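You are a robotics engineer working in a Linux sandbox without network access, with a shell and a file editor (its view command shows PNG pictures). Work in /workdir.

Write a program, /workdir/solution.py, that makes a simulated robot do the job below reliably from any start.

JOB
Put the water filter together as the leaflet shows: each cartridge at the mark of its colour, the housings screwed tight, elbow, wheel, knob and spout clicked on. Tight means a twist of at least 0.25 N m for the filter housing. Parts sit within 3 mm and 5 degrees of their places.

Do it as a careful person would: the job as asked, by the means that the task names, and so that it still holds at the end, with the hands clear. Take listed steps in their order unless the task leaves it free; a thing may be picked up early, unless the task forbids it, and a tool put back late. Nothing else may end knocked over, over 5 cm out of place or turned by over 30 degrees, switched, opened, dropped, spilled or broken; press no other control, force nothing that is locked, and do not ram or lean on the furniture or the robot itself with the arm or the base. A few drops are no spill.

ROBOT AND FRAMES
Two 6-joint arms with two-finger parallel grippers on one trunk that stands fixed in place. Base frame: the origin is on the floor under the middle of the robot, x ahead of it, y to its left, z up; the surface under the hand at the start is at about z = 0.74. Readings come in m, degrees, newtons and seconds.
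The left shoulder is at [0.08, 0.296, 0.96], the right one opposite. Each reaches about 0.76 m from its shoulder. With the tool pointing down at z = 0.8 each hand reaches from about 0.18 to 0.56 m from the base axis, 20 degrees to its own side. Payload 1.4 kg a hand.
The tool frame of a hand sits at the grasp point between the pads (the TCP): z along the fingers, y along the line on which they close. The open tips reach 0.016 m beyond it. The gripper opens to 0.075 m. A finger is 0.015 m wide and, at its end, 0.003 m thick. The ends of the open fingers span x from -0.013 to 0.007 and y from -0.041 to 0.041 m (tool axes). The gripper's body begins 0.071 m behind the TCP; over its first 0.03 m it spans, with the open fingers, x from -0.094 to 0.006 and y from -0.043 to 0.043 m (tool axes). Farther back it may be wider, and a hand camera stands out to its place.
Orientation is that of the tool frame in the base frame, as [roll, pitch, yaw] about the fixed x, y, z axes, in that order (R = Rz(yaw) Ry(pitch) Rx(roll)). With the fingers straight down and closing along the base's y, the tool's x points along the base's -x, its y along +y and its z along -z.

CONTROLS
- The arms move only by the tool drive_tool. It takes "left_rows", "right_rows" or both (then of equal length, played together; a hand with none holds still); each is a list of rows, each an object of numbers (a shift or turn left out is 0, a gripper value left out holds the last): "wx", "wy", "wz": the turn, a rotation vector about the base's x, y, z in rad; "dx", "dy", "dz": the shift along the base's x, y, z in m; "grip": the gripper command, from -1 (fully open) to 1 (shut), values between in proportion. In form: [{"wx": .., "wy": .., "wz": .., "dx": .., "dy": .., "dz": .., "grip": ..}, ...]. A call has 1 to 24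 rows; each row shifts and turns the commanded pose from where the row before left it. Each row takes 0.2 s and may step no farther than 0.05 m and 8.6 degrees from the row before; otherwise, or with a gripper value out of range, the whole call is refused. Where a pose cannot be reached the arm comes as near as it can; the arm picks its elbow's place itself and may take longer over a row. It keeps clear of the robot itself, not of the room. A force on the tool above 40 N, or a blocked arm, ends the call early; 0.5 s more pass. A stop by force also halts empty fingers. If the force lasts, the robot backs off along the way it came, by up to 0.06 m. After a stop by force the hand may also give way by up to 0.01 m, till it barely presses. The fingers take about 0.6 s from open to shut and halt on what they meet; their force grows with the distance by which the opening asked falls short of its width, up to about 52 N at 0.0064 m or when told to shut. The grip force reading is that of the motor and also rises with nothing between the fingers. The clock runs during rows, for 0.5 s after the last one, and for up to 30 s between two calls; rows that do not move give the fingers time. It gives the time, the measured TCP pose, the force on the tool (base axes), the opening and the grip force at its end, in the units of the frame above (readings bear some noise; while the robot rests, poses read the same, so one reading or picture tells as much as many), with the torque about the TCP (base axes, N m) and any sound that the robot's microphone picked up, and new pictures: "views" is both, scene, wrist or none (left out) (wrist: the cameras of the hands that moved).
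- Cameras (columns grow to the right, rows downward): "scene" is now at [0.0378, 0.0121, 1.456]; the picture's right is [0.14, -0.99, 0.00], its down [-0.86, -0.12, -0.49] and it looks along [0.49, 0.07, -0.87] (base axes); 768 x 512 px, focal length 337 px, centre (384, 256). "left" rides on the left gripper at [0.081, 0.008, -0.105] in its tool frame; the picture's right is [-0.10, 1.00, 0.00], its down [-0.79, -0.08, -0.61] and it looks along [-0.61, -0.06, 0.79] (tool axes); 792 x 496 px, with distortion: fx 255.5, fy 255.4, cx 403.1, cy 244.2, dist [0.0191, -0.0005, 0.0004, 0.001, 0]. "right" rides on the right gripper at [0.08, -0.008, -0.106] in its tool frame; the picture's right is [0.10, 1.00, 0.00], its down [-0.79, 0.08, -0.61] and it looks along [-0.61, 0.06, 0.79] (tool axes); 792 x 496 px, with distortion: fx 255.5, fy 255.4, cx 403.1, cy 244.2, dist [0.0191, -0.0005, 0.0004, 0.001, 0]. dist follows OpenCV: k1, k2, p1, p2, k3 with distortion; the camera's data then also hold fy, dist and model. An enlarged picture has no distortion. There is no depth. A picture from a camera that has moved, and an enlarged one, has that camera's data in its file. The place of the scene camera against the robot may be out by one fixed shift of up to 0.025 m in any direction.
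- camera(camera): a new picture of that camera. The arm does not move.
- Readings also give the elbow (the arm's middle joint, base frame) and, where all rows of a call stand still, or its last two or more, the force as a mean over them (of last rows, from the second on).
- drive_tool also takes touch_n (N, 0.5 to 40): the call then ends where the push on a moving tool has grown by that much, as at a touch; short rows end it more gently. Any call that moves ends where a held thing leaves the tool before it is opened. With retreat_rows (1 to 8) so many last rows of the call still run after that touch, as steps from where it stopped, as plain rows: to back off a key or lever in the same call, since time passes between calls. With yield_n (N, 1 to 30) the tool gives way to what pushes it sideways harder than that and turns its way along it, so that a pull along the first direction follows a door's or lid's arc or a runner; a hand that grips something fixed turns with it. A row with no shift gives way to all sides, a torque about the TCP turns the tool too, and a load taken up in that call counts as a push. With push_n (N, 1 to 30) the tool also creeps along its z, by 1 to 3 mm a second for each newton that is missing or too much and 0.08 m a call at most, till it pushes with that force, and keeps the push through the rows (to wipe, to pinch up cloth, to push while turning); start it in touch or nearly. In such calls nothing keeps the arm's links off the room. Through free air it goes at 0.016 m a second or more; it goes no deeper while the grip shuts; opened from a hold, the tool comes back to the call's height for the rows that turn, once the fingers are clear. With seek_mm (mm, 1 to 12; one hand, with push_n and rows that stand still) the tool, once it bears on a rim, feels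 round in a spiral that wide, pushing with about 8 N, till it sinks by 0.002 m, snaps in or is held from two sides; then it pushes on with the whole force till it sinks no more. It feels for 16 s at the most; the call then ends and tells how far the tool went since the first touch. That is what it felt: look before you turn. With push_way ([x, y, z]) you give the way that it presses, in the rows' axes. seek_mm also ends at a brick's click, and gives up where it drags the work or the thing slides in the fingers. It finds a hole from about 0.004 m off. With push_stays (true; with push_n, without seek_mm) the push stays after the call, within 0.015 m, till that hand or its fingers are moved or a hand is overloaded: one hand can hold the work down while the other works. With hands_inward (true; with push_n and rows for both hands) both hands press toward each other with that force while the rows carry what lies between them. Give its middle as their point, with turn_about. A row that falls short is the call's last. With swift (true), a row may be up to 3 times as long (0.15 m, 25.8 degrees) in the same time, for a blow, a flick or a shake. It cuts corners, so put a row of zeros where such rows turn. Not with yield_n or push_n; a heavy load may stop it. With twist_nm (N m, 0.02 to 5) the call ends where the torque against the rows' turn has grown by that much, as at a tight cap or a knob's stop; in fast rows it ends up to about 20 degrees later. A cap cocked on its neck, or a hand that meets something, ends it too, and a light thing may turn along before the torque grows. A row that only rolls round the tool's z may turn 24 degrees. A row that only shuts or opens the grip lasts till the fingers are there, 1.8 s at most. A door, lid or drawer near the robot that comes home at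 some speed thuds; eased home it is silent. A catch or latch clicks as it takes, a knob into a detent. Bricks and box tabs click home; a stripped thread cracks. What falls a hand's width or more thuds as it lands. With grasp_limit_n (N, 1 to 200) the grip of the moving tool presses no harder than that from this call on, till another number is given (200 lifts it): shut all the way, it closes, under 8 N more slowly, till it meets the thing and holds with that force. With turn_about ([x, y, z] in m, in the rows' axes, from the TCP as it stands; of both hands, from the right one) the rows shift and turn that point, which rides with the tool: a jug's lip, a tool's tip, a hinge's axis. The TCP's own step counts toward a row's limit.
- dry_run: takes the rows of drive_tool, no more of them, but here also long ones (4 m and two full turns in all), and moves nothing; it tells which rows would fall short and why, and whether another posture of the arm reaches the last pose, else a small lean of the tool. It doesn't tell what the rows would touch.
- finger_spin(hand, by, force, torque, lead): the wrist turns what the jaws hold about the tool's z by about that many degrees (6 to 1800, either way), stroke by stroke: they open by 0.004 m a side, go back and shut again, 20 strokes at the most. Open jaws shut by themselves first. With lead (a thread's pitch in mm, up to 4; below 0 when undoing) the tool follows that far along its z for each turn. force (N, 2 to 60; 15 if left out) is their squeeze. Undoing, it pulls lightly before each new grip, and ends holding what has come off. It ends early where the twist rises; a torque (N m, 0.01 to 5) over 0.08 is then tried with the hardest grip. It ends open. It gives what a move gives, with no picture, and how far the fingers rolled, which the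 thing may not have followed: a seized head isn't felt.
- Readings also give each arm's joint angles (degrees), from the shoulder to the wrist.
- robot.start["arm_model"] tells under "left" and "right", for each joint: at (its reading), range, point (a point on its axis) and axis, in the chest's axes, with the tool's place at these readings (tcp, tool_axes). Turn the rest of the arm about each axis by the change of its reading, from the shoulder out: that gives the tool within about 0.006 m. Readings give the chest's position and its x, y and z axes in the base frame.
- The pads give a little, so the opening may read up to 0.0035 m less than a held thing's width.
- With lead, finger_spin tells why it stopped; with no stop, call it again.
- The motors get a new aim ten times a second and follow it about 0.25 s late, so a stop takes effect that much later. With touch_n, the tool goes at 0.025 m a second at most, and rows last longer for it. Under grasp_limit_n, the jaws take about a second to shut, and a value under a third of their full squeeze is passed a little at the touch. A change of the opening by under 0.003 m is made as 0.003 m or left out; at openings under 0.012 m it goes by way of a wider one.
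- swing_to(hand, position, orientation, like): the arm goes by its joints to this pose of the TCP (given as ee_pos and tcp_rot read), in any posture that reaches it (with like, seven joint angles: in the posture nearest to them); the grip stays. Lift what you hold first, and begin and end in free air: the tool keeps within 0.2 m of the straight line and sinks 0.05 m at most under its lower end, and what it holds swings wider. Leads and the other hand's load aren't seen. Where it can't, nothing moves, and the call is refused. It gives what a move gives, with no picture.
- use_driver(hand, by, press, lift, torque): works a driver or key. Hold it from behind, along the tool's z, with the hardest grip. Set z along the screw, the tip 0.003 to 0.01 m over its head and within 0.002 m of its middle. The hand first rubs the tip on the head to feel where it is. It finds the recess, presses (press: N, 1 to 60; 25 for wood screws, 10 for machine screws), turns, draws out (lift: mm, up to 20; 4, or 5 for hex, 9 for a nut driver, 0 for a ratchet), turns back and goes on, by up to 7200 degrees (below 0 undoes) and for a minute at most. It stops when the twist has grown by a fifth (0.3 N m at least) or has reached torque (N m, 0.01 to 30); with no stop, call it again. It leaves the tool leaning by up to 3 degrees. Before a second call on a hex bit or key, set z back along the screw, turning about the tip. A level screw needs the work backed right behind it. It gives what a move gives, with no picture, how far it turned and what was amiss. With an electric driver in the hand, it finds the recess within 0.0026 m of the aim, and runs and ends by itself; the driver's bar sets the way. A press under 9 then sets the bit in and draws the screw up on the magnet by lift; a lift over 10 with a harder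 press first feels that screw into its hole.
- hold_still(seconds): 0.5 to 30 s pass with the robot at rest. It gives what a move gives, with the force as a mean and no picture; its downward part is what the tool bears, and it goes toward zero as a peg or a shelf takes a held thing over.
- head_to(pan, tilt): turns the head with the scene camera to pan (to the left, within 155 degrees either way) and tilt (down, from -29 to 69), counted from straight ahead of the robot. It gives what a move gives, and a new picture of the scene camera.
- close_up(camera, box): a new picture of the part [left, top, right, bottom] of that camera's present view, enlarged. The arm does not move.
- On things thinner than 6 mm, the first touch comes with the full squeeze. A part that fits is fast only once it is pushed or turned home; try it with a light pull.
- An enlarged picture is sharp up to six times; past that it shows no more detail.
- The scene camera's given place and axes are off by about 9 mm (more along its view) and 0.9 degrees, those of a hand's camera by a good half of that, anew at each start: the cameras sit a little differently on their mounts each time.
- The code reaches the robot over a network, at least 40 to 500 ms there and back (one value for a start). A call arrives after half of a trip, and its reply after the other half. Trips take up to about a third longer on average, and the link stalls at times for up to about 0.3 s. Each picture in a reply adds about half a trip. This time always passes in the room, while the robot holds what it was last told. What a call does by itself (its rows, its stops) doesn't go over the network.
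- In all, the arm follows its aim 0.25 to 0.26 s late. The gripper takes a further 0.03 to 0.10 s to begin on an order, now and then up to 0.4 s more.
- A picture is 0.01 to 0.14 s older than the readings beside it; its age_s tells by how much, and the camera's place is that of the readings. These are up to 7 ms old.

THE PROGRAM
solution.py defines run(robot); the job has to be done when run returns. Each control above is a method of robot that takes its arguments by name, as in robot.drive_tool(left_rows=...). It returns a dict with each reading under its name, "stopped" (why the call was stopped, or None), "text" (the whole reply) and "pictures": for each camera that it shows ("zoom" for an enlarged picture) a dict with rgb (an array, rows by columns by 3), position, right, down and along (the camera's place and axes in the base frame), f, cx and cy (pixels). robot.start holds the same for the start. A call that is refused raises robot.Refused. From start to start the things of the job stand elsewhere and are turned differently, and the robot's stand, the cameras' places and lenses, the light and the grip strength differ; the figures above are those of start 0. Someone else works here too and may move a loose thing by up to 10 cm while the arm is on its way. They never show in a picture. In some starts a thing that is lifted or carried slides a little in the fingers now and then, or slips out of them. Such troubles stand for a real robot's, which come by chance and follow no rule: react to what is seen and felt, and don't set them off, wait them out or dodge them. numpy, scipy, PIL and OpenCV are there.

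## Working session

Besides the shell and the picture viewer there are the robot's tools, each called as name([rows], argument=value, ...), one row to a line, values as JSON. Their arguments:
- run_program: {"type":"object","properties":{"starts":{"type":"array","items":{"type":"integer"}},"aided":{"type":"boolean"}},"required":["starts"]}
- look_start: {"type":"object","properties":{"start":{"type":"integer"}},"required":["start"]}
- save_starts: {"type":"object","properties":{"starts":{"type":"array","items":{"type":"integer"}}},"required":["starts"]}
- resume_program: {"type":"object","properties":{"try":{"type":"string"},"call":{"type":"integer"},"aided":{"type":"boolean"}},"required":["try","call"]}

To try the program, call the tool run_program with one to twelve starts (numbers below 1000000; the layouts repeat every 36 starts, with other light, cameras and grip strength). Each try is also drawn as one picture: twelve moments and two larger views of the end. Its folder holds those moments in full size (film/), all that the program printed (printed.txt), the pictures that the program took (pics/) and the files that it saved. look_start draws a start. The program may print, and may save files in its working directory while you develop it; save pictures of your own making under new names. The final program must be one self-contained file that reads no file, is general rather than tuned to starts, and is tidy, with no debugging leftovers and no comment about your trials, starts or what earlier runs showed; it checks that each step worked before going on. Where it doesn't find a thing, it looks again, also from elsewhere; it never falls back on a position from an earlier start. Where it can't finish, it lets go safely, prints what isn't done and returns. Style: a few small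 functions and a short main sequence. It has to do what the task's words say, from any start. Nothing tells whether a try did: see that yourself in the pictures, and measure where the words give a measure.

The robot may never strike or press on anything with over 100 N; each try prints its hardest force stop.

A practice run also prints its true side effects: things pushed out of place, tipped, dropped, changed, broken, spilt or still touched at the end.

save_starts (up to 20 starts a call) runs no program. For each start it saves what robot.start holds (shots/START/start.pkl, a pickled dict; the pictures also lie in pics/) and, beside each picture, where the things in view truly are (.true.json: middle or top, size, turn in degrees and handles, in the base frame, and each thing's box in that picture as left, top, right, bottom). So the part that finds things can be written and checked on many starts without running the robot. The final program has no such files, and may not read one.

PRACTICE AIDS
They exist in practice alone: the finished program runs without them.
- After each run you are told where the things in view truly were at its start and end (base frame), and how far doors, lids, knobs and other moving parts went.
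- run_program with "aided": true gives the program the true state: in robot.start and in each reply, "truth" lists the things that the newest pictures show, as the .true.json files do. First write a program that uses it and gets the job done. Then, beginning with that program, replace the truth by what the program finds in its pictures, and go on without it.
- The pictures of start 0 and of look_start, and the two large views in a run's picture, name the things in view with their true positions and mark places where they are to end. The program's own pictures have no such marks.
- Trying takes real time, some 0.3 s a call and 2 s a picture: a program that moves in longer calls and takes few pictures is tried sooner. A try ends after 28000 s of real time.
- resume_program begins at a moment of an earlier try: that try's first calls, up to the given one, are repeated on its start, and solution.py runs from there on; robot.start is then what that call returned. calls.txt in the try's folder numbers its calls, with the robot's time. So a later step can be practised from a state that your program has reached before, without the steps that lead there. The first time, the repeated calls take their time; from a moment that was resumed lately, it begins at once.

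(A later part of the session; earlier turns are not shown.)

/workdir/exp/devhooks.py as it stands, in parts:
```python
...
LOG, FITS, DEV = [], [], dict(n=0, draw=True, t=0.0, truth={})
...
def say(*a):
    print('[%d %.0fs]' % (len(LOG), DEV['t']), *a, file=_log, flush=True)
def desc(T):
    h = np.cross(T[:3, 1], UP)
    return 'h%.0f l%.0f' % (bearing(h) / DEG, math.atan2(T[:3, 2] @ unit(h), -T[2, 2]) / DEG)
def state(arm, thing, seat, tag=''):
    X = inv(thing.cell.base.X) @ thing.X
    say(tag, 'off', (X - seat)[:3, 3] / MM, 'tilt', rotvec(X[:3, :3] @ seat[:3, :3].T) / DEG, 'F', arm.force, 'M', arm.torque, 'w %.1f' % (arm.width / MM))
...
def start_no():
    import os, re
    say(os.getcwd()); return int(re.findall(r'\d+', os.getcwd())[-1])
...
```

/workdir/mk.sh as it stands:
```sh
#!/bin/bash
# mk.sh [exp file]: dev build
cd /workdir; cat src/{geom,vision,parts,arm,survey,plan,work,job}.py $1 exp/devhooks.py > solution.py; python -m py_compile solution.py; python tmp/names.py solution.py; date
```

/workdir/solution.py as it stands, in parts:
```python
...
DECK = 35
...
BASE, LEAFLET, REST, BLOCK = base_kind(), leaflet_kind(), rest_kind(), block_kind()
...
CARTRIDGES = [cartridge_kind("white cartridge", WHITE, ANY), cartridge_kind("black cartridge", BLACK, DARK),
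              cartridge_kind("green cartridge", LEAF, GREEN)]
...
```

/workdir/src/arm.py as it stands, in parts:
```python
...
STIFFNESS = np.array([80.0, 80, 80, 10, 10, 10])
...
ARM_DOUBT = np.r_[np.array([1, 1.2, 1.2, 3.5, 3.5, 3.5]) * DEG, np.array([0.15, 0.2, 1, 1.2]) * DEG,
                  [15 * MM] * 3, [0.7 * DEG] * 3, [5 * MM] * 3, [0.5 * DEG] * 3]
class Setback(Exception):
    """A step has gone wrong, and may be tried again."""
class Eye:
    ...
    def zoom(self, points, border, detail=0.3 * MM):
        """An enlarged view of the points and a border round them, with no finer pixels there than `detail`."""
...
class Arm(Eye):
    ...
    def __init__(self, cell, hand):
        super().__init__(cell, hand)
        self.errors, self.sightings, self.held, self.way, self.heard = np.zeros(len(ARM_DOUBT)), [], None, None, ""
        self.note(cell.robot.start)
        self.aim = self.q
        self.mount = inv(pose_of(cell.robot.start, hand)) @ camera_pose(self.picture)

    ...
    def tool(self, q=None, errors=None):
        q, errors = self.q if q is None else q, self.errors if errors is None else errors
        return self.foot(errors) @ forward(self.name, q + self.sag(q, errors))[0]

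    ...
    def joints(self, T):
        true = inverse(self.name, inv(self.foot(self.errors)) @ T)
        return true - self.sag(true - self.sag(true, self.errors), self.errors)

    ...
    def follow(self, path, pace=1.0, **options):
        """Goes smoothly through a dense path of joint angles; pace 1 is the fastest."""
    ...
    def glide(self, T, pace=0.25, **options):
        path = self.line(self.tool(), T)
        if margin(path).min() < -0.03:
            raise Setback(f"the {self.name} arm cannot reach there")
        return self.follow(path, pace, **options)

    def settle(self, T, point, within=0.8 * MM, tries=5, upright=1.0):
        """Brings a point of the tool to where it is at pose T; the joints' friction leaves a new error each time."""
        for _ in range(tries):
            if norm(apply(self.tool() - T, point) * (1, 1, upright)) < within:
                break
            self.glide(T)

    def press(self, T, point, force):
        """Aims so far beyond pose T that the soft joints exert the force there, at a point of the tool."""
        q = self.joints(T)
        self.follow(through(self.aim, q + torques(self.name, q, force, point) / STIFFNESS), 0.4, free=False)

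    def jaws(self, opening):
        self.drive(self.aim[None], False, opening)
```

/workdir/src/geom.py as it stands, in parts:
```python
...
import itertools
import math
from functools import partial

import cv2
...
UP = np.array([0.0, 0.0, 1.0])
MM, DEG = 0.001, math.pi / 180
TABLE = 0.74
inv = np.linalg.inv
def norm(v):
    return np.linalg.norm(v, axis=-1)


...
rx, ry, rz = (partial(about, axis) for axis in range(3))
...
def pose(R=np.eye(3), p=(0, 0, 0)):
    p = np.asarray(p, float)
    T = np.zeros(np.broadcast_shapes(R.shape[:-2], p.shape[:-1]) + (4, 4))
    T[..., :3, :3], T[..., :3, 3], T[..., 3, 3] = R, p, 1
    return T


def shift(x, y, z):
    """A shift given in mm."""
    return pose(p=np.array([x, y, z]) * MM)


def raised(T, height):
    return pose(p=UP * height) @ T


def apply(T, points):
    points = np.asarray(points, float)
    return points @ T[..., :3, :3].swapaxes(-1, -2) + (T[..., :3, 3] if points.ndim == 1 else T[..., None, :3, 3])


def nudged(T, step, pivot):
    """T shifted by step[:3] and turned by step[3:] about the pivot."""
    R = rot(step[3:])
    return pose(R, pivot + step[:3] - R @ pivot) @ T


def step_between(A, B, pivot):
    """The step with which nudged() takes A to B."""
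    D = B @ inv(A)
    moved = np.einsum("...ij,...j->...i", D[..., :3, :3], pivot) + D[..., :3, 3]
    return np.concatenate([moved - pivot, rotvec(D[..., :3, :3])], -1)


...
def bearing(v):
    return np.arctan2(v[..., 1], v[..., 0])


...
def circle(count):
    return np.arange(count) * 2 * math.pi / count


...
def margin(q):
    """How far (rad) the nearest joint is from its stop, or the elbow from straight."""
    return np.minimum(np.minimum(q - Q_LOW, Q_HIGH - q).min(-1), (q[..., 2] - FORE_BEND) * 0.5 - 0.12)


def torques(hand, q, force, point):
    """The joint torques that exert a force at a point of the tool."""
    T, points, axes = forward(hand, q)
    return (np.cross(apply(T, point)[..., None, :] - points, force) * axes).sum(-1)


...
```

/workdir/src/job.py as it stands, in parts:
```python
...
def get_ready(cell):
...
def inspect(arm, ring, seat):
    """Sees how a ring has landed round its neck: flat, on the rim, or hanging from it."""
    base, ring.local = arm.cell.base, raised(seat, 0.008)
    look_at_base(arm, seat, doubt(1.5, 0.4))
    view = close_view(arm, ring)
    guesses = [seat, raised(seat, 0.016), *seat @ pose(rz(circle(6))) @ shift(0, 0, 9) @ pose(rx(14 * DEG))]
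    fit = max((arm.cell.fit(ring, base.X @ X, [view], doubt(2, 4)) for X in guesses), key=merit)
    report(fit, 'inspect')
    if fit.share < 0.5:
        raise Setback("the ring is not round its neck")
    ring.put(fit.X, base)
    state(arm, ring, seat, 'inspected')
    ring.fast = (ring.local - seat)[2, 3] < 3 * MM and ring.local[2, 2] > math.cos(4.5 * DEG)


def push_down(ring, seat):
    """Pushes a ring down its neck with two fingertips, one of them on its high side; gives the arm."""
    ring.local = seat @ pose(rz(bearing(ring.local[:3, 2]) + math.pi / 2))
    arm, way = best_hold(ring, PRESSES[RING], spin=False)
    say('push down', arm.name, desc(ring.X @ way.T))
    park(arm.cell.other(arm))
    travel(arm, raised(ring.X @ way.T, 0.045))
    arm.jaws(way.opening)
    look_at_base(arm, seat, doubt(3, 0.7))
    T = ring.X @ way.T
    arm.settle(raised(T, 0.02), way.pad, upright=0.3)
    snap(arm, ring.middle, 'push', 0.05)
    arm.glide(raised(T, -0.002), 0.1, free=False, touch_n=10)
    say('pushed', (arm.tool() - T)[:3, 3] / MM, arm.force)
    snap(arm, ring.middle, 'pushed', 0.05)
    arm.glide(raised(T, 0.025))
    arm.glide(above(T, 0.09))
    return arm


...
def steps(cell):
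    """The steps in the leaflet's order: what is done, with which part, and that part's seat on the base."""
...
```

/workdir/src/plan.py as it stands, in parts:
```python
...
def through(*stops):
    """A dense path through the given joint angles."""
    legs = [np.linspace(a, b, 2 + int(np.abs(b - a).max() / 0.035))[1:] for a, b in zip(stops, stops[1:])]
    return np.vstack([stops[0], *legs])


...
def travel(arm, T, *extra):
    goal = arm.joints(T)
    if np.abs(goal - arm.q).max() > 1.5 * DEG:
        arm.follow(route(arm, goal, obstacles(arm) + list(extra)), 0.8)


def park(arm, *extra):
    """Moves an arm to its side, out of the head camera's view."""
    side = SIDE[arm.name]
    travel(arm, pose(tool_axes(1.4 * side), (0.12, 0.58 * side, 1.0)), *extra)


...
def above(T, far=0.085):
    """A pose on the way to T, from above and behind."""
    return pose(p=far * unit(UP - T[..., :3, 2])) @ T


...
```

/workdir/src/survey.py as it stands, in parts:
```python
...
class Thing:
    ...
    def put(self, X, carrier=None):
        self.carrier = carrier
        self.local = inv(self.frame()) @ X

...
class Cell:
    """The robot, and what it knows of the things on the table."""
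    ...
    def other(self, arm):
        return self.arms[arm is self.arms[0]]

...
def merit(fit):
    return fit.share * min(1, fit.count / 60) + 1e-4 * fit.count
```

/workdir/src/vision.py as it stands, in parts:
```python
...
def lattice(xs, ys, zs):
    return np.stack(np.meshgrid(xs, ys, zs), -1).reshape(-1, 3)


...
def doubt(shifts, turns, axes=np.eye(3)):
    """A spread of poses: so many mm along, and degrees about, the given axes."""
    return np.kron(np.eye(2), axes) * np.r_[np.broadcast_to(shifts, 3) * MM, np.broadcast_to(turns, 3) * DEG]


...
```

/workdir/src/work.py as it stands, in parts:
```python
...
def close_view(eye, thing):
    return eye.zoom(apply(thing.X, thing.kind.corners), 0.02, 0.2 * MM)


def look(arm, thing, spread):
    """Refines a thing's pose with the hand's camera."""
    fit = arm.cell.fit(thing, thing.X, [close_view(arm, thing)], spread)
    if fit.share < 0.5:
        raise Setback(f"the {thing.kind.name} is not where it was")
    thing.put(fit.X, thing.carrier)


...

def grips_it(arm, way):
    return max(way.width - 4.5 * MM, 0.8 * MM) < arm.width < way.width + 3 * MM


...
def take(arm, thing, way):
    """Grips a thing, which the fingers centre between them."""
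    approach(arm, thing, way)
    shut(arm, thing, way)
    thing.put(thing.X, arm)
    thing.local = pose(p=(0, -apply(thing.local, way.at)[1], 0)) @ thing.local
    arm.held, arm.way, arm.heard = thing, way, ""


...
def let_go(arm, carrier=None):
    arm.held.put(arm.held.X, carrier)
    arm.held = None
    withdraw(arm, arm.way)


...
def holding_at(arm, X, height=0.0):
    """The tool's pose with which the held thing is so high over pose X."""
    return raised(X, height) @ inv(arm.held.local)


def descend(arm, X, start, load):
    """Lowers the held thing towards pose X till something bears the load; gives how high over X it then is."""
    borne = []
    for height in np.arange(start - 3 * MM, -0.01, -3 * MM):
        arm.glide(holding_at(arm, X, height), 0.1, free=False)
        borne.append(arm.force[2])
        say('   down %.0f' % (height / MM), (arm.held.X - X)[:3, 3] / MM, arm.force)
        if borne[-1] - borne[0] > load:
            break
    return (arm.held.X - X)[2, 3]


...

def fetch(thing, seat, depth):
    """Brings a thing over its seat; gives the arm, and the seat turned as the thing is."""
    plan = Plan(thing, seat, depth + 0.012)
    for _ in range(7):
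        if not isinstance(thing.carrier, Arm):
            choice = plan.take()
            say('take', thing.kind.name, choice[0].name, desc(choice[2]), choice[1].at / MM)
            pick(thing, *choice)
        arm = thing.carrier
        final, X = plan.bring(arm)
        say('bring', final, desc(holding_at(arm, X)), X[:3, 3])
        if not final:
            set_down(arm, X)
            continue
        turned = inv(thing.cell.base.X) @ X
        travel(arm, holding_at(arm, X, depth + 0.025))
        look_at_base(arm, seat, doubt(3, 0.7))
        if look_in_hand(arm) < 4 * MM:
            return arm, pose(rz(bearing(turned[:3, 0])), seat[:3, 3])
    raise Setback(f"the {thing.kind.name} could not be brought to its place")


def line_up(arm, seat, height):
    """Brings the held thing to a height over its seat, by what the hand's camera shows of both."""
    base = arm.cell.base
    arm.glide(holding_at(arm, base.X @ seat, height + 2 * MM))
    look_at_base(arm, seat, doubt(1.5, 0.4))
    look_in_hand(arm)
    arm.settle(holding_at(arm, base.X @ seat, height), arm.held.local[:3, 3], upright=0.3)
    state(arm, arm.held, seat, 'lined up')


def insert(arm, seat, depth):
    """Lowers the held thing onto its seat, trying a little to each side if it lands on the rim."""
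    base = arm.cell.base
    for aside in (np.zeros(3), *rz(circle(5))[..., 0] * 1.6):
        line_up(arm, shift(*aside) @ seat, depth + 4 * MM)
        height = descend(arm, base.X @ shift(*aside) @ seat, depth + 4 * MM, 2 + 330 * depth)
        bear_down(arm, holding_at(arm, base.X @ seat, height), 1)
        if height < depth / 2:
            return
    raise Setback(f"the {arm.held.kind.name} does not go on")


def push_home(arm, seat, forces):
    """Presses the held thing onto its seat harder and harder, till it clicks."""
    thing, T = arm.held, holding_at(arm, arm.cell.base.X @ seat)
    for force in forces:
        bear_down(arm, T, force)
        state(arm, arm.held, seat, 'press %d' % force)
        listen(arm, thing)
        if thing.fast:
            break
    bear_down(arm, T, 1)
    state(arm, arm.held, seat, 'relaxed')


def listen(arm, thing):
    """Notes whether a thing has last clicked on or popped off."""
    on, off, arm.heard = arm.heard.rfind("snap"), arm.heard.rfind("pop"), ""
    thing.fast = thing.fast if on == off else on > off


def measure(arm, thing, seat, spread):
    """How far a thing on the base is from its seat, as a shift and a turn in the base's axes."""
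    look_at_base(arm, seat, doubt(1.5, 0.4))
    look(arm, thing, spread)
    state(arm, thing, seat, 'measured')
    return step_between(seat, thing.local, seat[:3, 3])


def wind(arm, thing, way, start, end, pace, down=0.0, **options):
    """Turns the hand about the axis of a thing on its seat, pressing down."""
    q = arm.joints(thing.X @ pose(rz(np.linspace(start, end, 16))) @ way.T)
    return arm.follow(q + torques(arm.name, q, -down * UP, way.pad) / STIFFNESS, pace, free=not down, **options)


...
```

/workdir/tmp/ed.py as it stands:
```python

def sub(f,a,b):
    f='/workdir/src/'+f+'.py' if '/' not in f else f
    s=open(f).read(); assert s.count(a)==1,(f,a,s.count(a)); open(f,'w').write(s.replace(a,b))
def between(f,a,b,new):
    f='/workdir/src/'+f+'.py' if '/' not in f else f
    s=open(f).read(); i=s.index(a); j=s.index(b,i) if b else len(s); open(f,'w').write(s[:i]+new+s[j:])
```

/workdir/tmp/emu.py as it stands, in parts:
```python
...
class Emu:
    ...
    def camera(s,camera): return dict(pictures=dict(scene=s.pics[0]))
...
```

View /workdir/tmp/m.png

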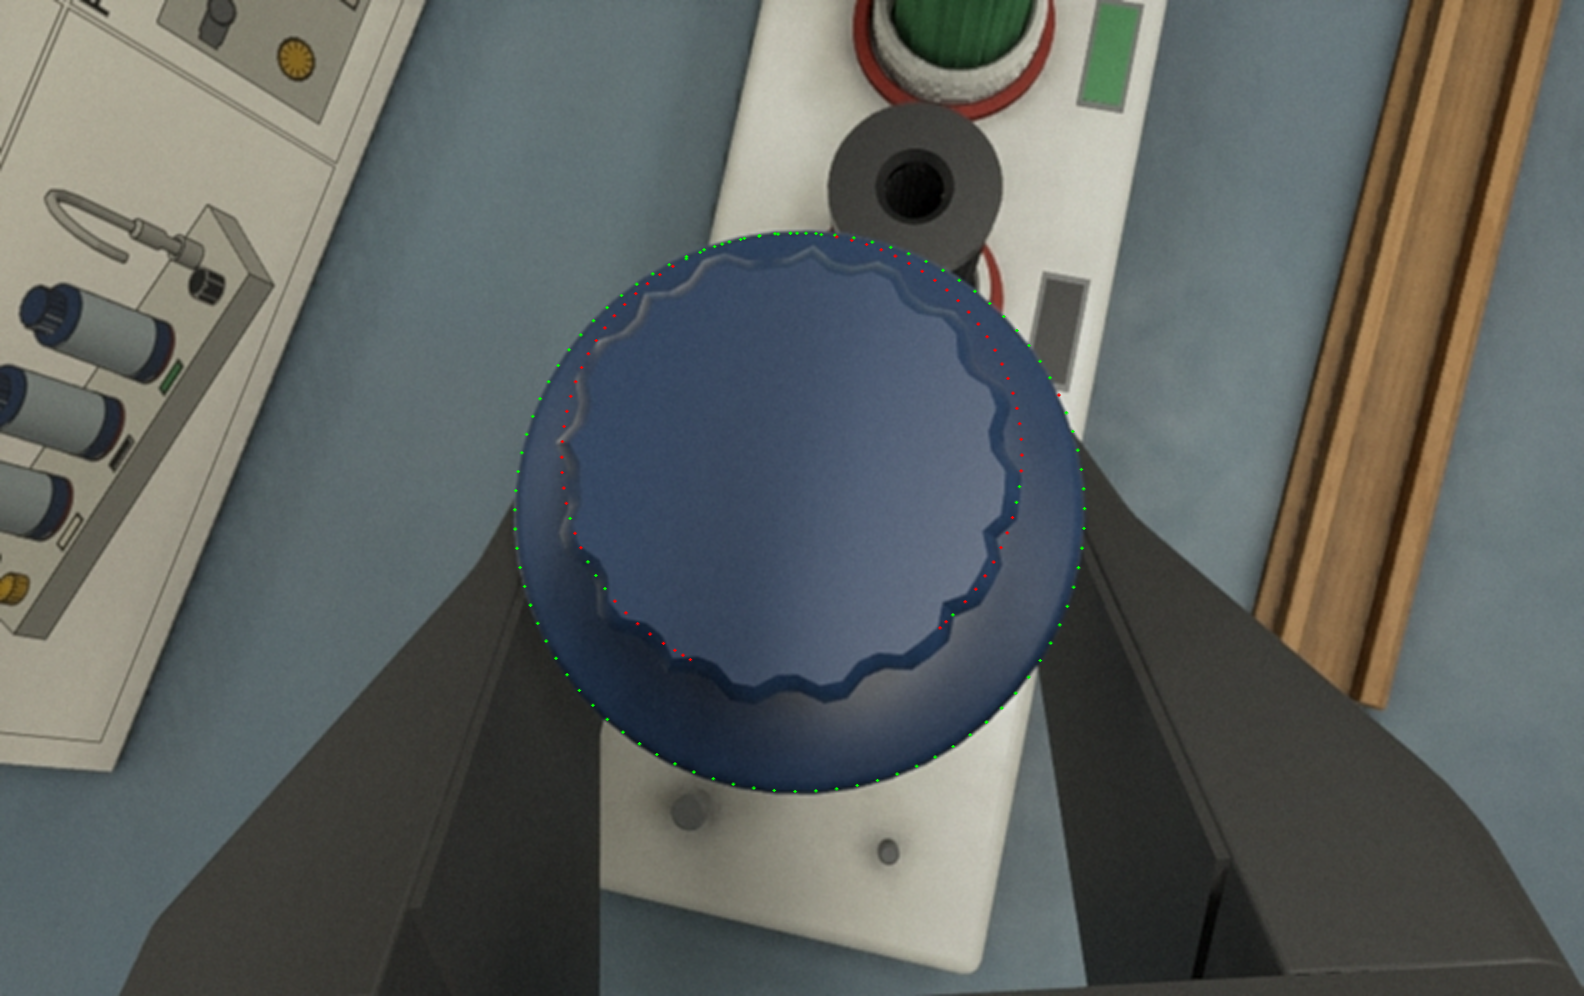

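```bash
cd /workdir && rm -rf src_bak2 && cp -r src src_bak2 && python - <<'E'
exec(open('tmp/ed.py').read())
sub('geom',"import math\nfrom functools","import math\nfrom contextlib import suppress\nfrom functools")
sub('geom','def apply(T, points):','''def upright(T):
    """Pose T without its tilt."""
    return pose(rz(bearing(T[:3, 0])), T[:3, 3])


def apply(T, points):''')
sub('arm',"        self.errors, self.sightings, self.held, self.way, self.heard = np.zeros(len(ARM_DOUBT)), [], None, None, \"\"\n",
"        self.errors, self.sightings, self.heard = np.zeros(len(ARM_DOUBT)), [], \"\"\n        self.held = self.way = self.grasp = None\n")
sub('arm',"tries=5, upright=1.0):","tries=5, vertical=1.0):")
sub('arm',"(1, 1, upright)","(1, 1, vertical)")
sub('job',"way.pad, upright=0.3)","way.pad, vertical=0.3)")
between('arm','    def press(self, T, point, force):','    def jaws(','''    def straining(self, T, point, force):
        """The joint angles to aim at so that the soft joints exert a force at a point of the tool, at pose T."""
        q = self.joints(T)
        return q + torques(self.name, q, np.asarray(force)[..., None, :], point) / STIFFNESS

    def press(self, T, point, *forces):
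        self.follow(through(self.aim, *self.straining(T, point, forces)), 0.4, free=False)

''')
between('work','def look(arm, thing, spread):','def grips_it','''def look(arm, thing, shifts, yaw):
    """Refines a thing's pose, known to so many mm and degrees, with the hand's camera. On its seat it may lean."""
    lean, pivot = (0.7, thing.middle) if thing.carrier is None else (3, thing.X[:3, 3])
    fit = arm.cell.fit(thing, thing.X, [close_view(arm, thing)], doubt(shifts, (lean, lean, yaw)), pivot)
    if fit.share < 0.5:
        raise Setback(f"the {thing.kind.name} is not where it was")
    thing.put(fit.X, thing.carrier)


def look_in_hand(arm):
    """Refines the pose of what the hand holds, which may have slid in the fingers; gives how much it has changed."""
    thing, T = arm.held, arm.tool()
    X, view, pad, axes = thing.X, close_view(arm, thing), apply(T, arm.way.pad), T[:3, :3]
    fit = arm.cell.fit(thing, T @ arm.grasp, [view], doubt((1, 0.5, 1), 1, axes), pad)
    for swing in np.radians((0, -25, 25, -50, 50)):
        guess = nudged(T @ arm.grasp, np.r_[0, 0, 0, swing * axes[:, 1]], pad)
        loose = arm.cell.fit(thing, guess, [view], doubt((6, 0.7, 6), (1.5, 12, 1.5), axes), pad)
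        if merit(loose) > merit(fit) + 0.08:
            fit, arm.grasp = loose, inv(T) @ loose.X
        if fit.share > 0.6:
            break
    if fit.share < 0.45:
        raise Setback(f"the {thing.kind.name} has shifted in the fingers")
    thing.put(fit.X, arm)
    return norm(apply(fit.X - X, thing.kind.corners)).max()


def look_at_base(arm, seat):
    """Refines the base's pose with the head's camera, and then round a seat with the hand's."""
    cell, base, shares = arm.cell, arm.cell.base, []
    base.put(raised(upright(base.X), TABLE - base.X[2, 3]))
    patch = seat[:3, 3] * (1, 1, 0) + lattice((-0.05, 0.05), (-0.04, 0.04), DECK * MM)
    for eye, points, spread in ((cell.head, BASE.corners, doubt((4, 4, 0.1), (0.05, 0.05, 1.5))), (arm, patch, doubt(1.3, 0.4))):
        fit = cell.fit(base, base.X, [eye.zoom(apply(base.X, points), 0.02)], spread, apply(base.X, seat[:3, 3]))
        if fit.count >= 40:
            shares.append(fit.share)
            base.put(fit.X if fit.share > 0.6 else base.X)
    if max(shares, default=1) < 0.6:
        raise Setback("the base is not where it was")


def approach(arm, thing, way):
    """Brings the open fingers round a thing."""
    park(arm.cell.other(arm))
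    travel(arm, above(thing.X @ way.T))
    arm.jaws(way.opening)
    look(arm, thing, (5, 5, 1.2), 5)
    arm.glide(above(thing.X @ way.T, 0.03))
    look(arm, thing, (1.5, 1.5, 1), 2)
    arm.glide(thing.X @ way.T, 0.15)
    arm.settle(thing.X @ way.T, way.pad, 1.2 * MM, 3)


''')
sub('work','''    arm.held, arm.way, arm.heard = thing, way, ""''','''    arm.held, arm.way, arm.grasp, arm.heard = thing, way, thing.local, ""''')
between('work','def descend(','def fetch(','''def descend(arm, X, clear):
    """Lowers the held thing in short steps towards pose X till it is borne, steering it while it is higher than `clear`."""
    forces, lag = [], 0
    for height in np.arange((arm.held.X - X)[2, 3] - 3 * MM, -0.02, -3 * MM):
        arm.glide(holding_at(arm, X, height), 0.1, free=False)
        off = (arm.held.X - X)[:3, 3]
        forces.append(arm.force[2])
        say('   down %.0f' % (height / MM), off / MM, arm.force)
        if off[2] > clear:
            lag = off[2] - height
            arm.aim = arm.joints(pose(p=0.7 * off * (1, 1, 0)) @ arm.tool(arm.aim))
        if forces[-1] > np.median(forces) + 3 or off[2] - height > lag + 5 * MM:
            break
    return off


def lean_on(arm, X, *forces):
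    """Exerts one force after another with the foot of the held thing where it is, keeping it turned as pose X."""
    arm.press(holding_at(arm, pose(X[:3, :3], arm.held.X[:3, 3])), arm.held.local[:3, 3], *forces)


def coax(arm, X):
    """Works the held thing down to pose X with a light push that circles; gives how high over X it stops sinking."""
    before, height = np.inf, (arm.held.X - X)[2, 3]
    while 2 * MM < height < before - MM:
        lean_on(arm, X, *(2.5 * rz(2 * circle(16))[..., 0] - 5 * UP), -5 * UP)
        say('   coaxed', (arm.held.X - X)[:3, 3] / MM, arm.force)
        lean_on(arm, X, 0 * UP)
        before, height = height, (arm.held.X - X)[2, 3]
        say('   relaxed', (arm.held.X - X)[:3, 3] / MM, arm.force)
    return height


def bear_down(arm, X, force):
    """Presses the held thing down at pose X, with as little push aside as the weakest joint allows."""
    T, foot, forces = holding_at(arm, X), arm.held.local[:3, 3], force * lattice(*[np.linspace(-0.5, 0.5, 41)] * 2, -1)
    aims = arm.straining(T, foot, forces)
    excess = (np.abs(aims - arm.joints(T)).max(1) - 14 * DEG).clip(0) + (-margin(aims)).clip(0)
    arm.press(T, foot, forces[(norm(forces[:, :2]) + 2 * excess / DEG).argmin()])


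def set_down(arm, X):
    """Puts the held thing on the table at pose X."""
    thing = arm.held
    travel(arm, holding_at(arm, X, 0.025))
    with suppress(Setback):
        look_in_hand(arm)
    descend(arm, X, 4 * MM)
    lean_on(arm, X, 0 * UP)
    let_go(arm)
    thing.put(pose(X[:3, :3], np.r_[thing.X[:2, 3], X[2, 3]]))
    look(arm, thing, (2, 2, 1.2), 4)


''')
sub('work',"look_at_base(arm, seat, doubt(3, 0.7))","look_at_base(arm, seat)")
between('work','def line_up(','def listen(','''def line_up(arm, seat, height):
    """Brings the held thing to a height over its seat, and sees anew where both are."""
    arm.glide(holding_at(arm, arm.cell.base.X @ seat, height))
    look_at_base(arm, seat)
    look_in_hand(arm)
    state(arm, arm.held, seat, 'lined up')


def insert(arm, seat, depth):
    """Lowers the held thing onto its seat. Where it stays on the rim, it tries the likeliest spot that is left."""
    def catches(aims):
        return np.exp(-(norm(spots - aims[..., None, :]) / (1.5 * MM)) ** 2)

    spots = lattice(*[np.linspace(-4, 4, 17) * MM] * 2, 0)
    odds = np.exp(-norm(spots) / MM)
    for _ in range(6):
        aside = spots[(catches(spots) @ odds).argmax()]
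        X = pose(p=aside) @ arm.cell.base.X @ seat
        landed = aside + descend(arm, X, depth) * (1, 1, 0)
        if coax(arm, X) < depth / 2:
            return
        odds *= 1 - 0.9 * catches(landed)
        line_up(arm, seat, depth + 0.022)
    raise Setback(f"the {arm.held.kind.name} does not go on")


def push_home(arm, seat, limit):
    """Presses the held thing onto its seat harder and harder, till it clicks or the force has reached the limit."""
    thing, X = arm.held, arm.cell.base.X @ seat
    for force in np.arange(7, limit + 1, 1.5):
        bear_down(arm, X, force)
        state(arm, arm.held, seat, 'press %.1f' % force)
        listen(arm, thing)
        if thing.fast:
            break
    bear_down(arm, X, 0.5)
    state(arm, arm.held, seat, 'relaxed')


''')
between('work','def measure(','def wind(','''def measure(arm, thing, seat, yaw=1):
    """How far a thing on the base is from its seat, as a shift and a turn in the base's axes."""
    look_at_base(arm, seat)
    look(arm, thing, (1, 1, 2.5), yaw)
    state(arm, thing, seat, 'measured')
    return step_between(seat, thing.local, seat[:3, 3])


''')
s=open('src/job.py').read()
s=s.replace("look_at_base(arm, seat, doubt(1.5, 0.4))","look_at_base(arm, seat)").replace("look_at_base(arm, seat, doubt(3, 0.7))","look_at_base(arm, seat)")
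open('src/job.py','w').write(s)
E
cat > exp/e21.py <<'E'


def trials(thing, seat, depth, offs):
    base = thing.cell.base
    arm, turned = fetch(thing, seat, depth)
    say('POSTURE', thing.kind.name, arm.name, desc(arm.tool()))
    for off in offs:
        X0 = base.X @ turned
        X = shift(*off, 0) @ X0
        b0 = base.X
        o = descend(arm, X, depth)
        h = coax(arm, X)
        end = (arm.held.X - X0)[:3, 3]
        line_up(arm, turned, depth + 0.022)
        say('TRIAL', thing.kind.name, 'aim', np.array(off), 'landed', o / MM + np.r_[off, 0], 'end', end / MM, 'OK' if h < depth / 2 else 'fail', 'base moved', step_between(b0, base.X, X0[:3, 3])[:3] / MM)
    insert(arm, turned, depth)
    if thing.kind in CARTRIDGES:
        push_home(arm, turned, 10)
    else:
        push_home(arm, turned, 31)
    let_go(arm, base)
    thing.local = turned
    say('RESULT', thing.kind.name, thing.fast, measure(arm, thing, turned, 3) / np.repeat((MM, DEG), 3))


def run(robot):
    cell = Cell(robot)
    DEV['draw'] = False
    get_ready(cell)
    if any(t.local is None for t in cell.things):
        say('missing', [t.kind.name for t in cell.things if t.local is None])
    plan = steps(cell)
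    n = start_no()
    for i in ((4, 10), (9, 11), (11, 12), (3, 10))[n % 4]:
        f, thing, seat = plan[i]
        say('=== STEP', i, thing.kind.name)
        offs = [(0, 0)] + [tuple(2.2 * rz(a + n)[:2, 0]) for a in circle(4)]
        try:
            if thing.local is not None:
                trials(thing, seat, f.keywords['depth'], offs)
        except Setback as e:
            say('SETBACK', e)
            if any(a.held for a in cell.arms): break
E
./mk.sh exp/e21.py
```

```text
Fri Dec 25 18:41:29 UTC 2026
```

run_program(starts=[0,1,2,3,4,5,6,7])

```text
start 0: the program ran to its end; ended at 538 s after 379 calls; force stops 0; side effects: none; picture: runs/028_start0/film.png
truly, at the start (base frame, m): filter base middle [0.539, 0.164, 0.769], turned -102.0 degrees; sealing ring middle [0.361, 0.284, 0.756], turned -88.0 degrees; sediment cartridge middle [0.681, 0.314, 0.785], turned 174.0 degrees; sealing ring middle [0.363, 0.194, 0.756], turned -88.0 degrees; carbon cartridge middle [0.542, 0.433, 0.785], turned 151.0 degrees; sealing ring middle [0.366, 0.104, 0.756], turned -88.0 degrees; mineral cartridge middle [0.384, 0.499, 0.785], turned 166.0 degrees; filter housing middle [0.453, -0.138, 0.768], turned -99.0 degrees; filter housing middle [0.311, -0.211, 0.768], turned -63.0 degrees; filter housing middle [0.504, -0.37, 0.768], turned -15.0 degrees; inlet elbow middle [0.411, 0.426, 0.749], turned 93.0 degrees; month wheel middle [0.277, 0.304, 0.746], turned 21.0 degrees; flow knob middle [0.357, -0.064, 0.751], turned -175.0 degrees; swan neck spout middle [0.587, -0.159, 0.829], turned 11.0 degrees; seal rest middle [0.363, 0.194, 0.747], turned -88.0 degrees; spout block middle [0.579, -0.118, 0.757], turned -79.0 degrees
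truly, at the end (base frame, m): filter base middle [0.539, 0.164, 0.769], turned -102.0 degrees; sealing ring middle [0.361, 0.284, 0.756], turned -88.0 degrees; sediment cartridge middle [0.681, 0.314, 0.785], turned 174.0 degrees; sealing ring middle [0.363, 0.194, 0.756], turned -88.0 degrees; carbon cartridge middle [0.542, 0.178, 0.82], turned 120.0 degrees; sealing ring middle [0.366, 0.104, 0.756], turned -88.0 degrees; mineral cartridge middle [0.384, 0.499, 0.785], turned 166.0 degrees; filter housing middle [0.453, -0.138, 0.768], turned -99.0 degrees; filter housing middle [0.311, -0.211, 0.768], turned -63.0 degrees; filter housing middle [0.504, -0.37, 0.768], turned -15.0 degrees; inlet elbow middle [0.411, 0.426, 0.749], turned 93.0 degrees; month wheel middle [0.547, 0.336, 0.782], turned 133.0 degrees; flow knob middle [0.357, -0.064, 0.751], turned -175.0 degrees; swan neck spout middle [0.587, -0.159, 0.829], turned 11.0 degrees; seal rest middle [0.363, 0.194, 0.747], turned -88.0 degrees; water filter leaflet middle [0.773, 0.044, 0.873], turned -92.0 degrees

start 1: the program ran to its end; ended at 509 s after 419 calls; force stops 0; side effects: none; picture: runs/028_start1/film.png
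truly, at the start (base frame, m): filter base middle [0.595, 0.123, 0.769], turned 99.0 degrees; sealing ring middle [0.423, 0.206, 0.756], turned -94.0 degrees; sediment cartridge middle [0.403, 0.329, 0.785], turned 64.0 degrees; sealing ring middle [0.417, 0.117, 0.756], turned -94.0 degrees; carbon cartridge middle [0.606, 0.408, 0.785], turned -69.0 degrees; sealing ring middle [0.411, 0.027, 0.756], turned -94.0 degrees; mineral cartridge middle [0.36, 0.534, 0.785], turned 111.0 degrees; filter housing middle [0.419, -0.092, 0.768], turned -11.0 degrees; filter housing middle [0.314, -0.239, 0.768], turned 95.0 degrees; filter housing middle [0.465, -0.212, 0.768], turned 91.0 degrees; inlet elbow middle [0.358, 0.401, 0.749], turned 28.0 degrees; month wheel middle [0.319, 0.3, 0.746], turned -91.0 degrees; flow knob middle [0.319, 0.057, 0.751], turned 145.0 degrees; swan neck spout middle [0.586, -0.246, 0.829], turned 9.0 degrees; seal rest middle [0.417, 0.117, 0.747], turned -94.0 degrees; spout block middle [0.58, -0.204, 0.757], turned -81.0 degrees
truly, at the end (base frame, m): filter base middle [0.595, 0.123, 0.769], turned 99.0 degrees; sealing ring middle [0.423, 0.206, 0.756], turned -94.0 degrees; sediment cartridge middle [0.403, 0.329, 0.785], turned 64.0 degrees; sealing ring middle [0.417, 0.117, 0.756], turned -94.0 degrees; carbon cartridge middle [0.606, 0.408, 0.785], turned -69.0 degrees; sealing ring middle [0.411, 0.027, 0.756], turned -94.0 degrees; mineral cartridge middle [0.36, 0.534, 0.785], turned 111.0 degrees; filter housing middle [0.419, -0.092, 0.768], turned -11.0 degrees; filter housing middle [0.314, -0.239, 0.768], turned 95.0 degrees; filter housing middle [0.465, -0.212, 0.768], turned 91.0 degrees; inlet elbow middle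 [0.595, -0.056, 0.792], turned 99.0 degrees; month wheel middle [0.319, 0.3, 0.746], turned -91.0 degrees; flow knob middle [0.597, 0.285, 0.786], turned 179.0 degrees; swan neck spout middle [0.586, -0.246, 0.829], turned 9.0 degrees; seal rest middle [0.417, 0.117, 0.747], turned -94.0 degrees; water filter leaflet middle [0.83, 0.037, 0.873], turned -94.0 degrees

start 2: the program ran to its end; ended at 514 s after 423 calls; force stops 0; side effects: none; picture: runs/028_start2/film.png
truly, at the start (base frame, m): filter base middle [0.534, 0.142, 0.769], turned -84.0 degrees; sealing ring middle [0.381, 0.18, 0.756], turned -88.0 degrees; sediment cartridge middle [0.497, 0.437, 0.785], turned -1.0 degrees; sealing ring middle [0.383, 0.09, 0.756], turned -88.0 degrees; carbon cartridge middle [0.616, 0.415, 0.785], turned -62.0 degrees; sealing ring middle [0.386, 0.001, 0.756], turned -88.0 degrees; mineral cartridge middle [0.445, 0.558, 0.785], turned 61.0 degrees; filter housing middle [0.485, -0.13, 0.768], turned 165.0 degrees; filter housing middle [0.325, -0.348, 0.768], turned 163.0 degrees; filter housing middle [0.548, -0.315, 0.768], turned 140.0 degrees; inlet elbow middle [0.359, 0.351, 0.749], turned 9.0 degrees; month wheel middle [0.401, 0.27, 0.746], turned 48.0 degrees; flow knob middle [0.317, 0.035, 0.751], turned -40.0 degrees; swan neck spout middle [0.656, -0.209, 0.829], turned 21.0 degrees; seal rest middle [0.383, 0.09, 0.747], turned -88.0 degrees; spout block middle [0.641, -0.169, 0.757], turned -69.0 degrees
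truly, at the end (base frame, m): filter base middle [0.534, 0.142, 0.769], turned -84.0 degrees; sealing ring middle [0.381, 0.18, 0.756], turned -88.0 degrees; sediment cartridge middle [0.497, 0.437, 0.785], turned -1.0 degrees; sealing ring middle [0.383, 0.09, 0.756], turned -88.0 degrees; carbon cartridge middle [0.616, 0.415, 0.785], turned -62.0 degrees; sealing ring middle [0.386, 0.001, 0.756], turned -88.0 degrees; mineral cartridge middle [0.445, 0.558, 0.785], turned 61.0 degrees; filter housing middle [0.485, -0.13, 0.768], turned 165.0 degrees; filter housing middle [0.325, -0.348, 0.768], turned 163.0 degrees; filter housing middle [0.548, -0.315, 0.768], turned 140.0 degrees; inlet elbow middle [0.359, 0.351, 0.749], turned 9.0 degrees; month wheel middle [0.401, 0.27, 0.746], turned 48.0 degrees; flow knob middle [0.522, -0.02, 0.786], turned -59.0 degrees; swan neck spout middle [0.565, -0.049, 0.86], turned -24.0 degrees; spout block middle [0.637, -0.17, 0.757], turned -66.0 degrees; seal rest middle [0.383, 0.09, 0.747], turned -88.0 degrees

start 3: the program ran to its end; ended at 461 s after 360 calls; force stops 0; side effects: none; picture: runs/028_start3/film.png
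truly, at the start (base frame, m): filter base middle [0.534, -0.054, 0.769], turned -90.0 degrees; sealing ring middle [0.321, 0.057, 0.756], turned -102.0 degrees; sediment cartridge middle [0.398, 0.162, 0.785], turned -159.0 degrees; sealing ring middle [0.303, -0.031, 0.756], turned -102.0 degrees; carbon cartridge middle [0.658, 0.319, 0.785], turned 18.0 degrees; sealing ring middle [0.285, -0.119, 0.756], turned -102.0 degrees; mineral cartridge middle [0.434, 0.369, 0.785], turned 78.0 degrees; filter housing middle [0.475, -0.373, 0.768], turned 94.0 degrees; filter housing middle [0.256, -0.481, 0.768], turned 69.0 degrees; filter housing middle [0.5, -0.515, 0.768], turned -9.0 degrees; inlet elbow middle [0.435, 0.301, 0.749], turned 80.0 degrees; month wheel middle [0.381, 0.269, 0.746], turned -148.0 degrees; flow knob middle [0.314, -0.235, 0.751], turned -50.0 degrees; swan neck spout middle [0.617, -0.413, 0.829], turned 25.0 degrees; seal rest middle [0.303, -0.031, 0.747], turned -102.0 degrees; spout block middle [0.599, -0.374, 0.757], turned -65.0 degrees
truly, at the end (base frame, m): filter base middle [0.534, -0.054, 0.769], turned -90.0 degrees; sealing ring middle [0.321, 0.057, 0.756], turned -102.0 degrees; sediment cartridge middle [0.398, 0.162, 0.785], turned -159.0 degrees; sealing ring middle [0.303, -0.031, 0.756], turned -102.0 degrees; carbon cartridge middle [0.658, 0.319, 0.785], turned 18.0 degrees; sealing ring middle [0.285, -0.119, 0.756], turned -102.0 degrees; mineral cartridge middle [0.533, -0.123, 0.82], turned 29.0 degrees; filter housing middle [0.475, -0.373, 0.768], turned 94.0 degrees; filter housing middle [0.256, -0.481, 0.768], turned 69.0 degrees; filter housing middle [0.5, -0.515, 0.768], turned -9.0 degrees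; inlet elbow middle [0.435, 0.301, 0.749], turned 80.0 degrees; month wheel middle [0.506, 0.116, 0.782], turned -177.0 degrees; flow knob middle [0.314, -0.235, 0.751], turned -50.0 degrees; swan neck spout middle [0.617, -0.413, 0.829], turned 25.0 degrees; seal rest middle [0.303, -0.031, 0.747], turned -102.0 degrees; water filter leaflet middle [0.751, -0.024, 0.873], turned -86.0 degrees

start 4: the program ran to its end; ended at 520 s after 358 calls; force stops 0; side effects: none; picture: runs/028_start4/film.png
truly, at the start (base frame, m): filter base middle [0.487, 0.159, 0.769], turned -93.0 degrees; sealing ring middle [0.243, 0.209, 0.756], turned -92.0 degrees; sediment cartridge middle [0.465, 0.428, 0.785], turned -130.0 degrees; sealing ring middle [0.24, 0.119, 0.756], turned -92.0 degrees; carbon cartridge middle [0.364, 0.493, 0.785], turned 157.0 degrees; sealing ring middle [0.237, 0.029, 0.756], turned -92.0 degrees; mineral cartridge middle [0.366, 0.569, 0.785], turned -3.0 degrees; filter housing middle [0.368, -0.03, 0.8], turned -95.0 degrees; filter housing middle [0.271, -0.291, 0.768], turned -176.0 degrees; filter housing middle [0.275, -0.171, 0.768], turned 149.0 degrees; inlet elbow middle [0.349, 0.272, 0.749], turned -138.0 degrees; month wheel middle [0.324, 0.372, 0.746], turned -90.0 degrees; flow knob middle [0.293, -0.066, 0.751], turned -48.0 degrees; swan neck spout middle [0.548, -0.218, 0.829], turned 36.0 degrees; seal rest middle [0.24, 0.119, 0.747], turned -92.0 degrees; spout block middle [0.523, -0.184, 0.757], turned -54.0 degrees
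truly, at the end (base frame, m): filter base middle [0.487, 0.159, 0.769], turned -93.0 degrees; sealing ring middle [0.243, 0.209, 0.756], turned -92.0 degrees; sediment cartridge middle [0.465, 0.428, 0.785], turned -130.0 degrees; sealing ring middle [0.24, 0.119, 0.756], turned -92.0 degrees; carbon cartridge middle [0.488, 0.174, 0.82], turned 105.0 degrees; sealing ring middle [0.237, 0.029, 0.756], turned -92.0 degrees; mineral cartridge middle [0.366, 0.569, 0.785], turned -3.0 degrees; filter housing middle [0.368, -0.03, 0.8], turned -95.0 degrees; filter housing middle [0.271, -0.291, 0.768], turned -176.0 degrees; filter housing middle [0.275, -0.171, 0.768], turned 149.0 degrees; inlet elbow middle [0.349, 0.272, 0.749], turned -138.0 degrees; month wheel middle [0.47, 0.33, 0.782], turned -94.0 degrees; flow knob middle [0.293, -0.066, 0.751], turned -48.0 degrees; swan neck spout middle [0.548, -0.218, 0.829], turned 36.0 degrees; water filter leaflet middle [0.705, 0.147, 0.873], turned -93.0 degrees; seal rest middle [0.24, 0.119, 0.747], turned -92.0 degrees

start 5: the program ran to its end; ended at 496 s after 409 calls; force stops 0; side effects: wf knob is still touched; picture: runs/028_start5/film.png
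truly, at the start (base frame, m): filter base middle [0.591, -0.002, 0.769], turned -75.0 degrees; sealing ring middle [0.407, 0.125, 0.756], turned -92.0 degrees; sediment cartridge middle [0.698, 0.33, 0.785], turned -166.0 degrees; sealing ring middle [0.404, 0.035, 0.756], turned -92.0 degrees; carbon cartridge middle [0.688, 0.443, 0.785], turned -141.0 degrees; sealing ring middle [0.4, -0.055, 0.756], turned -92.0 degrees; mineral cartridge middle [0.478, 0.399, 0.785], turned -86.0 degrees; filter housing middle [0.542, -0.295, 0.8], turned -87.0 degrees; filter housing middle [0.38, -0.418, 0.768], turned -161.0 degrees; filter housing middle [0.51, -0.431, 0.768], turned -70.0 degrees; inlet elbow middle [0.65, 0.269, 0.749], turned -35.0 degrees; month wheel middle [0.436, 0.317, 0.746], turned 10.0 degrees; flow knob middle [0.397, -0.254, 0.751], turned -50.0 degrees; swan neck spout middle [0.646, -0.32, 0.829], turned -36.0 degrees; seal rest middle [0.404, 0.035, 0.747], turned -92.0 degrees
truly, at the end (base frame, m): filter base middle [0.591, -0.002, 0.769], turned -75.0 degrees; sealing ring middle [0.407, 0.125, 0.756], turned -92.0 degrees; sediment cartridge middle [0.698, 0.33, 0.785], turned -166.0 degrees; sealing ring middle [0.404, 0.035, 0.756], turned -92.0 degrees; carbon cartridge middle [0.688, 0.443, 0.785], turned -141.0 degrees; sealing ring middle [0.4, -0.055, 0.756], turned -92.0 degrees; mineral cartridge middle [0.478, 0.399, 0.785], turned -86.0 degrees; filter housing middle [0.542, -0.295, 0.8], turned -87.0 degrees; filter housing middle [0.38, -0.418, 0.768], turned -161.0 degrees; filter housing middle [0.51, -0.431, 0.768], turned -70.0 degrees; inlet elbow middle [0.574, 0.177, 0.792], turned -75.0 degrees; month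 wheel middle [0.436, 0.317, 0.746], turned 10.0 degrees; flow knob middle [0.604, -0.163, 0.786], turned -36.0 degrees; swan neck spout middle [0.646, -0.32, 0.829], turned -36.0 degrees; spout block middle [0.671, -0.286, 0.757], turned -126.0 degrees; seal rest middle [0.404, 0.035, 0.747], turned -92.0 degrees

start 6: the program ran to its end; ended at 269 s after 231 calls; force stops 0; side effects: wf knob is still touched; picture: runs/028_start6/film.png
truly, at the start (base frame, m): filter base middle [0.567, 0.006, 0.769], turned 85.0 degrees; sealing ring middle [0.377, 0.051, 0.756], turned -85.0 degrees; sediment cartridge middle [0.733, 0.173, 0.785], turned -127.0 degrees; sealing ring middle [0.385, -0.039, 0.756], turned -85.0 degrees; carbon cartridge middle [0.684, 0.353, 0.785], turned 49.0 degrees; sealing ring middle [0.393, -0.129, 0.756], turned -85.0 degrees; mineral cartridge middle [0.462, 0.311, 0.785], turned -146.0 degrees; filter housing middle [0.647, -0.254, 0.8], turned -94.0 degrees; filter housing middle [0.363, -0.488, 0.768], turned -62.0 degrees; filter housing middle [0.469, -0.555, 0.768], turned 104.0 degrees; inlet elbow middle [0.59, 0.298, 0.749], turned 162.0 degrees; month wheel middle [0.406, 0.141, 0.746], turned 159.0 degrees; flow knob middle [0.361, -0.267, 0.751], turned -81.0 degrees; swan neck spout middle [0.63, -0.386, 0.829], turned 6.0 degrees; seal rest middle [0.385, -0.039, 0.747], turned -85.0 degrees; spout block middle [0.626, -0.344, 0.757], turned -84.0 degrees
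truly, at the end (base frame, m): filter base middle [0.567, 0.006, 0.769], turned 85.0 degrees; sealing ring middle [0.377, 0.051, 0.756], turned -85.0 degrees; sediment cartridge middle [0.733, 0.173, 0.785], turned -127.0 degrees; sealing ring middle [0.385, -0.039, 0.756], turned -85.0 degrees; carbon cartridge middle [0.684, 0.353, 0.785], turned 49.0 degrees; sealing ring middle [0.393, -0.129, 0.756], turned -85.0 degrees; mineral cartridge middle [0.462, 0.311, 0.785], turned -146.0 degrees; filter housing middle [0.647, -0.254, 0.8], turned -94.0 degrees; filter housing middle [0.363, -0.488, 0.768], turned -62.0 degrees; filter housing middle [0.469, -0.555, 0.768], turned 104.0 degrees; inlet elbow middle [0.59, 0.298, 0.749], turned 162.0 degrees; month wheel middle [0.406, 0.141, 0.746], turned 159.0 degrees; flow knob middle [0.61, 0.163, 0.788], turned -46.0 degrees; swan neck spout middle [0.63, -0.386, 0.829], turned 6.0 degrees; seal rest middle [0.385, -0.039, 0.747], turned -85.0 degrees; water filter leaflet middle [0.808, -0.124, 0.873], turned -87.0 degrees

start 7: the program ran to its end; ended at 317 s after 205 calls; force stops 0; side effects: wf wheel is still touched; picture: runs/028_start7/film.png
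truly, at the start (base frame, m): filter base middle [0.56, -0.023, 0.769], turned 87.0 degrees; sealing ring middle [0.373, 0.073, 0.756], turned -96.0 degrees; sediment cartridge middle [0.589, 0.251, 0.785], turned -45.0 degrees; sealing ring middle [0.364, -0.016, 0.756], turned -96.0 degrees; carbon cartridge middle [0.609, 0.385, 0.785], turned 173.0 degrees; sealing ring middle [0.355, -0.106, 0.756], turned -96.0 degrees; mineral cartridge middle [0.508, 0.268, 0.785], turned -164.0 degrees; filter housing middle [0.408, -0.269, 0.768], turned -39.0 degrees; filter housing middle [0.285, -0.438, 0.768], turned -30.0 degrees; filter housing middle [0.455, -0.414, 0.768], turned -7.0 degrees; inlet elbow middle [0.405, 0.164, 0.749], turned 85.0 degrees; month wheel middle [0.257, 0.235, 0.746], turned -152.0 degrees; flow knob middle [0.273, -0.147, 0.751], turned 32.0 degrees; swan neck spout middle [0.606, -0.359, 0.829], turned 15.0 degrees; seal rest middle [0.364, -0.016, 0.747], turned -96.0 degrees; spout block middle [0.595, -0.318, 0.757], turned -75.0 degrees
truly, at the end (base frame, m): filter base middle [0.56, -0.023, 0.769], turned 87.0 degrees; sealing ring middle [0.373, 0.073, 0.756], turned -96.0 degrees; sediment cartridge middle [0.589, 0.251, 0.785], turned -45.0 degrees; sealing ring middle [0.364, -0.016, 0.756], turned -96.0 degrees; carbon cartridge middle [0.609, 0.385, 0.785], turned 173.0 degrees; sealing ring middle [0.355, -0.106, 0.756], turned -96.0 degrees; mineral cartridge middle [0.508, 0.268, 0.785], turned -164.0 degrees; filter housing middle [0.408, -0.269, 0.768], turned -39.0 degrees; filter housing middle [0.285, -0.438, 0.768], turned -30.0 degrees; filter housing middle [0.455, -0.414, 0.768], turned -7.0 degrees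; inlet elbow middle [0.405, 0.164, 0.749], turned 85.0 degrees; month wheel middle [0.58, -0.193, 0.783], turned 148.0 degrees; flow knob middle [0.273, -0.147, 0.751], turned 32.0 degrees; swan neck spout middle [0.606, -0.359, 0.829], turned 15.0 degrees; spout block middle [0.595, -0.318, 0.757], turned -75.0 degrees; seal rest middle [0.364, -0.016, 0.747], turned -96.0 degrees
```

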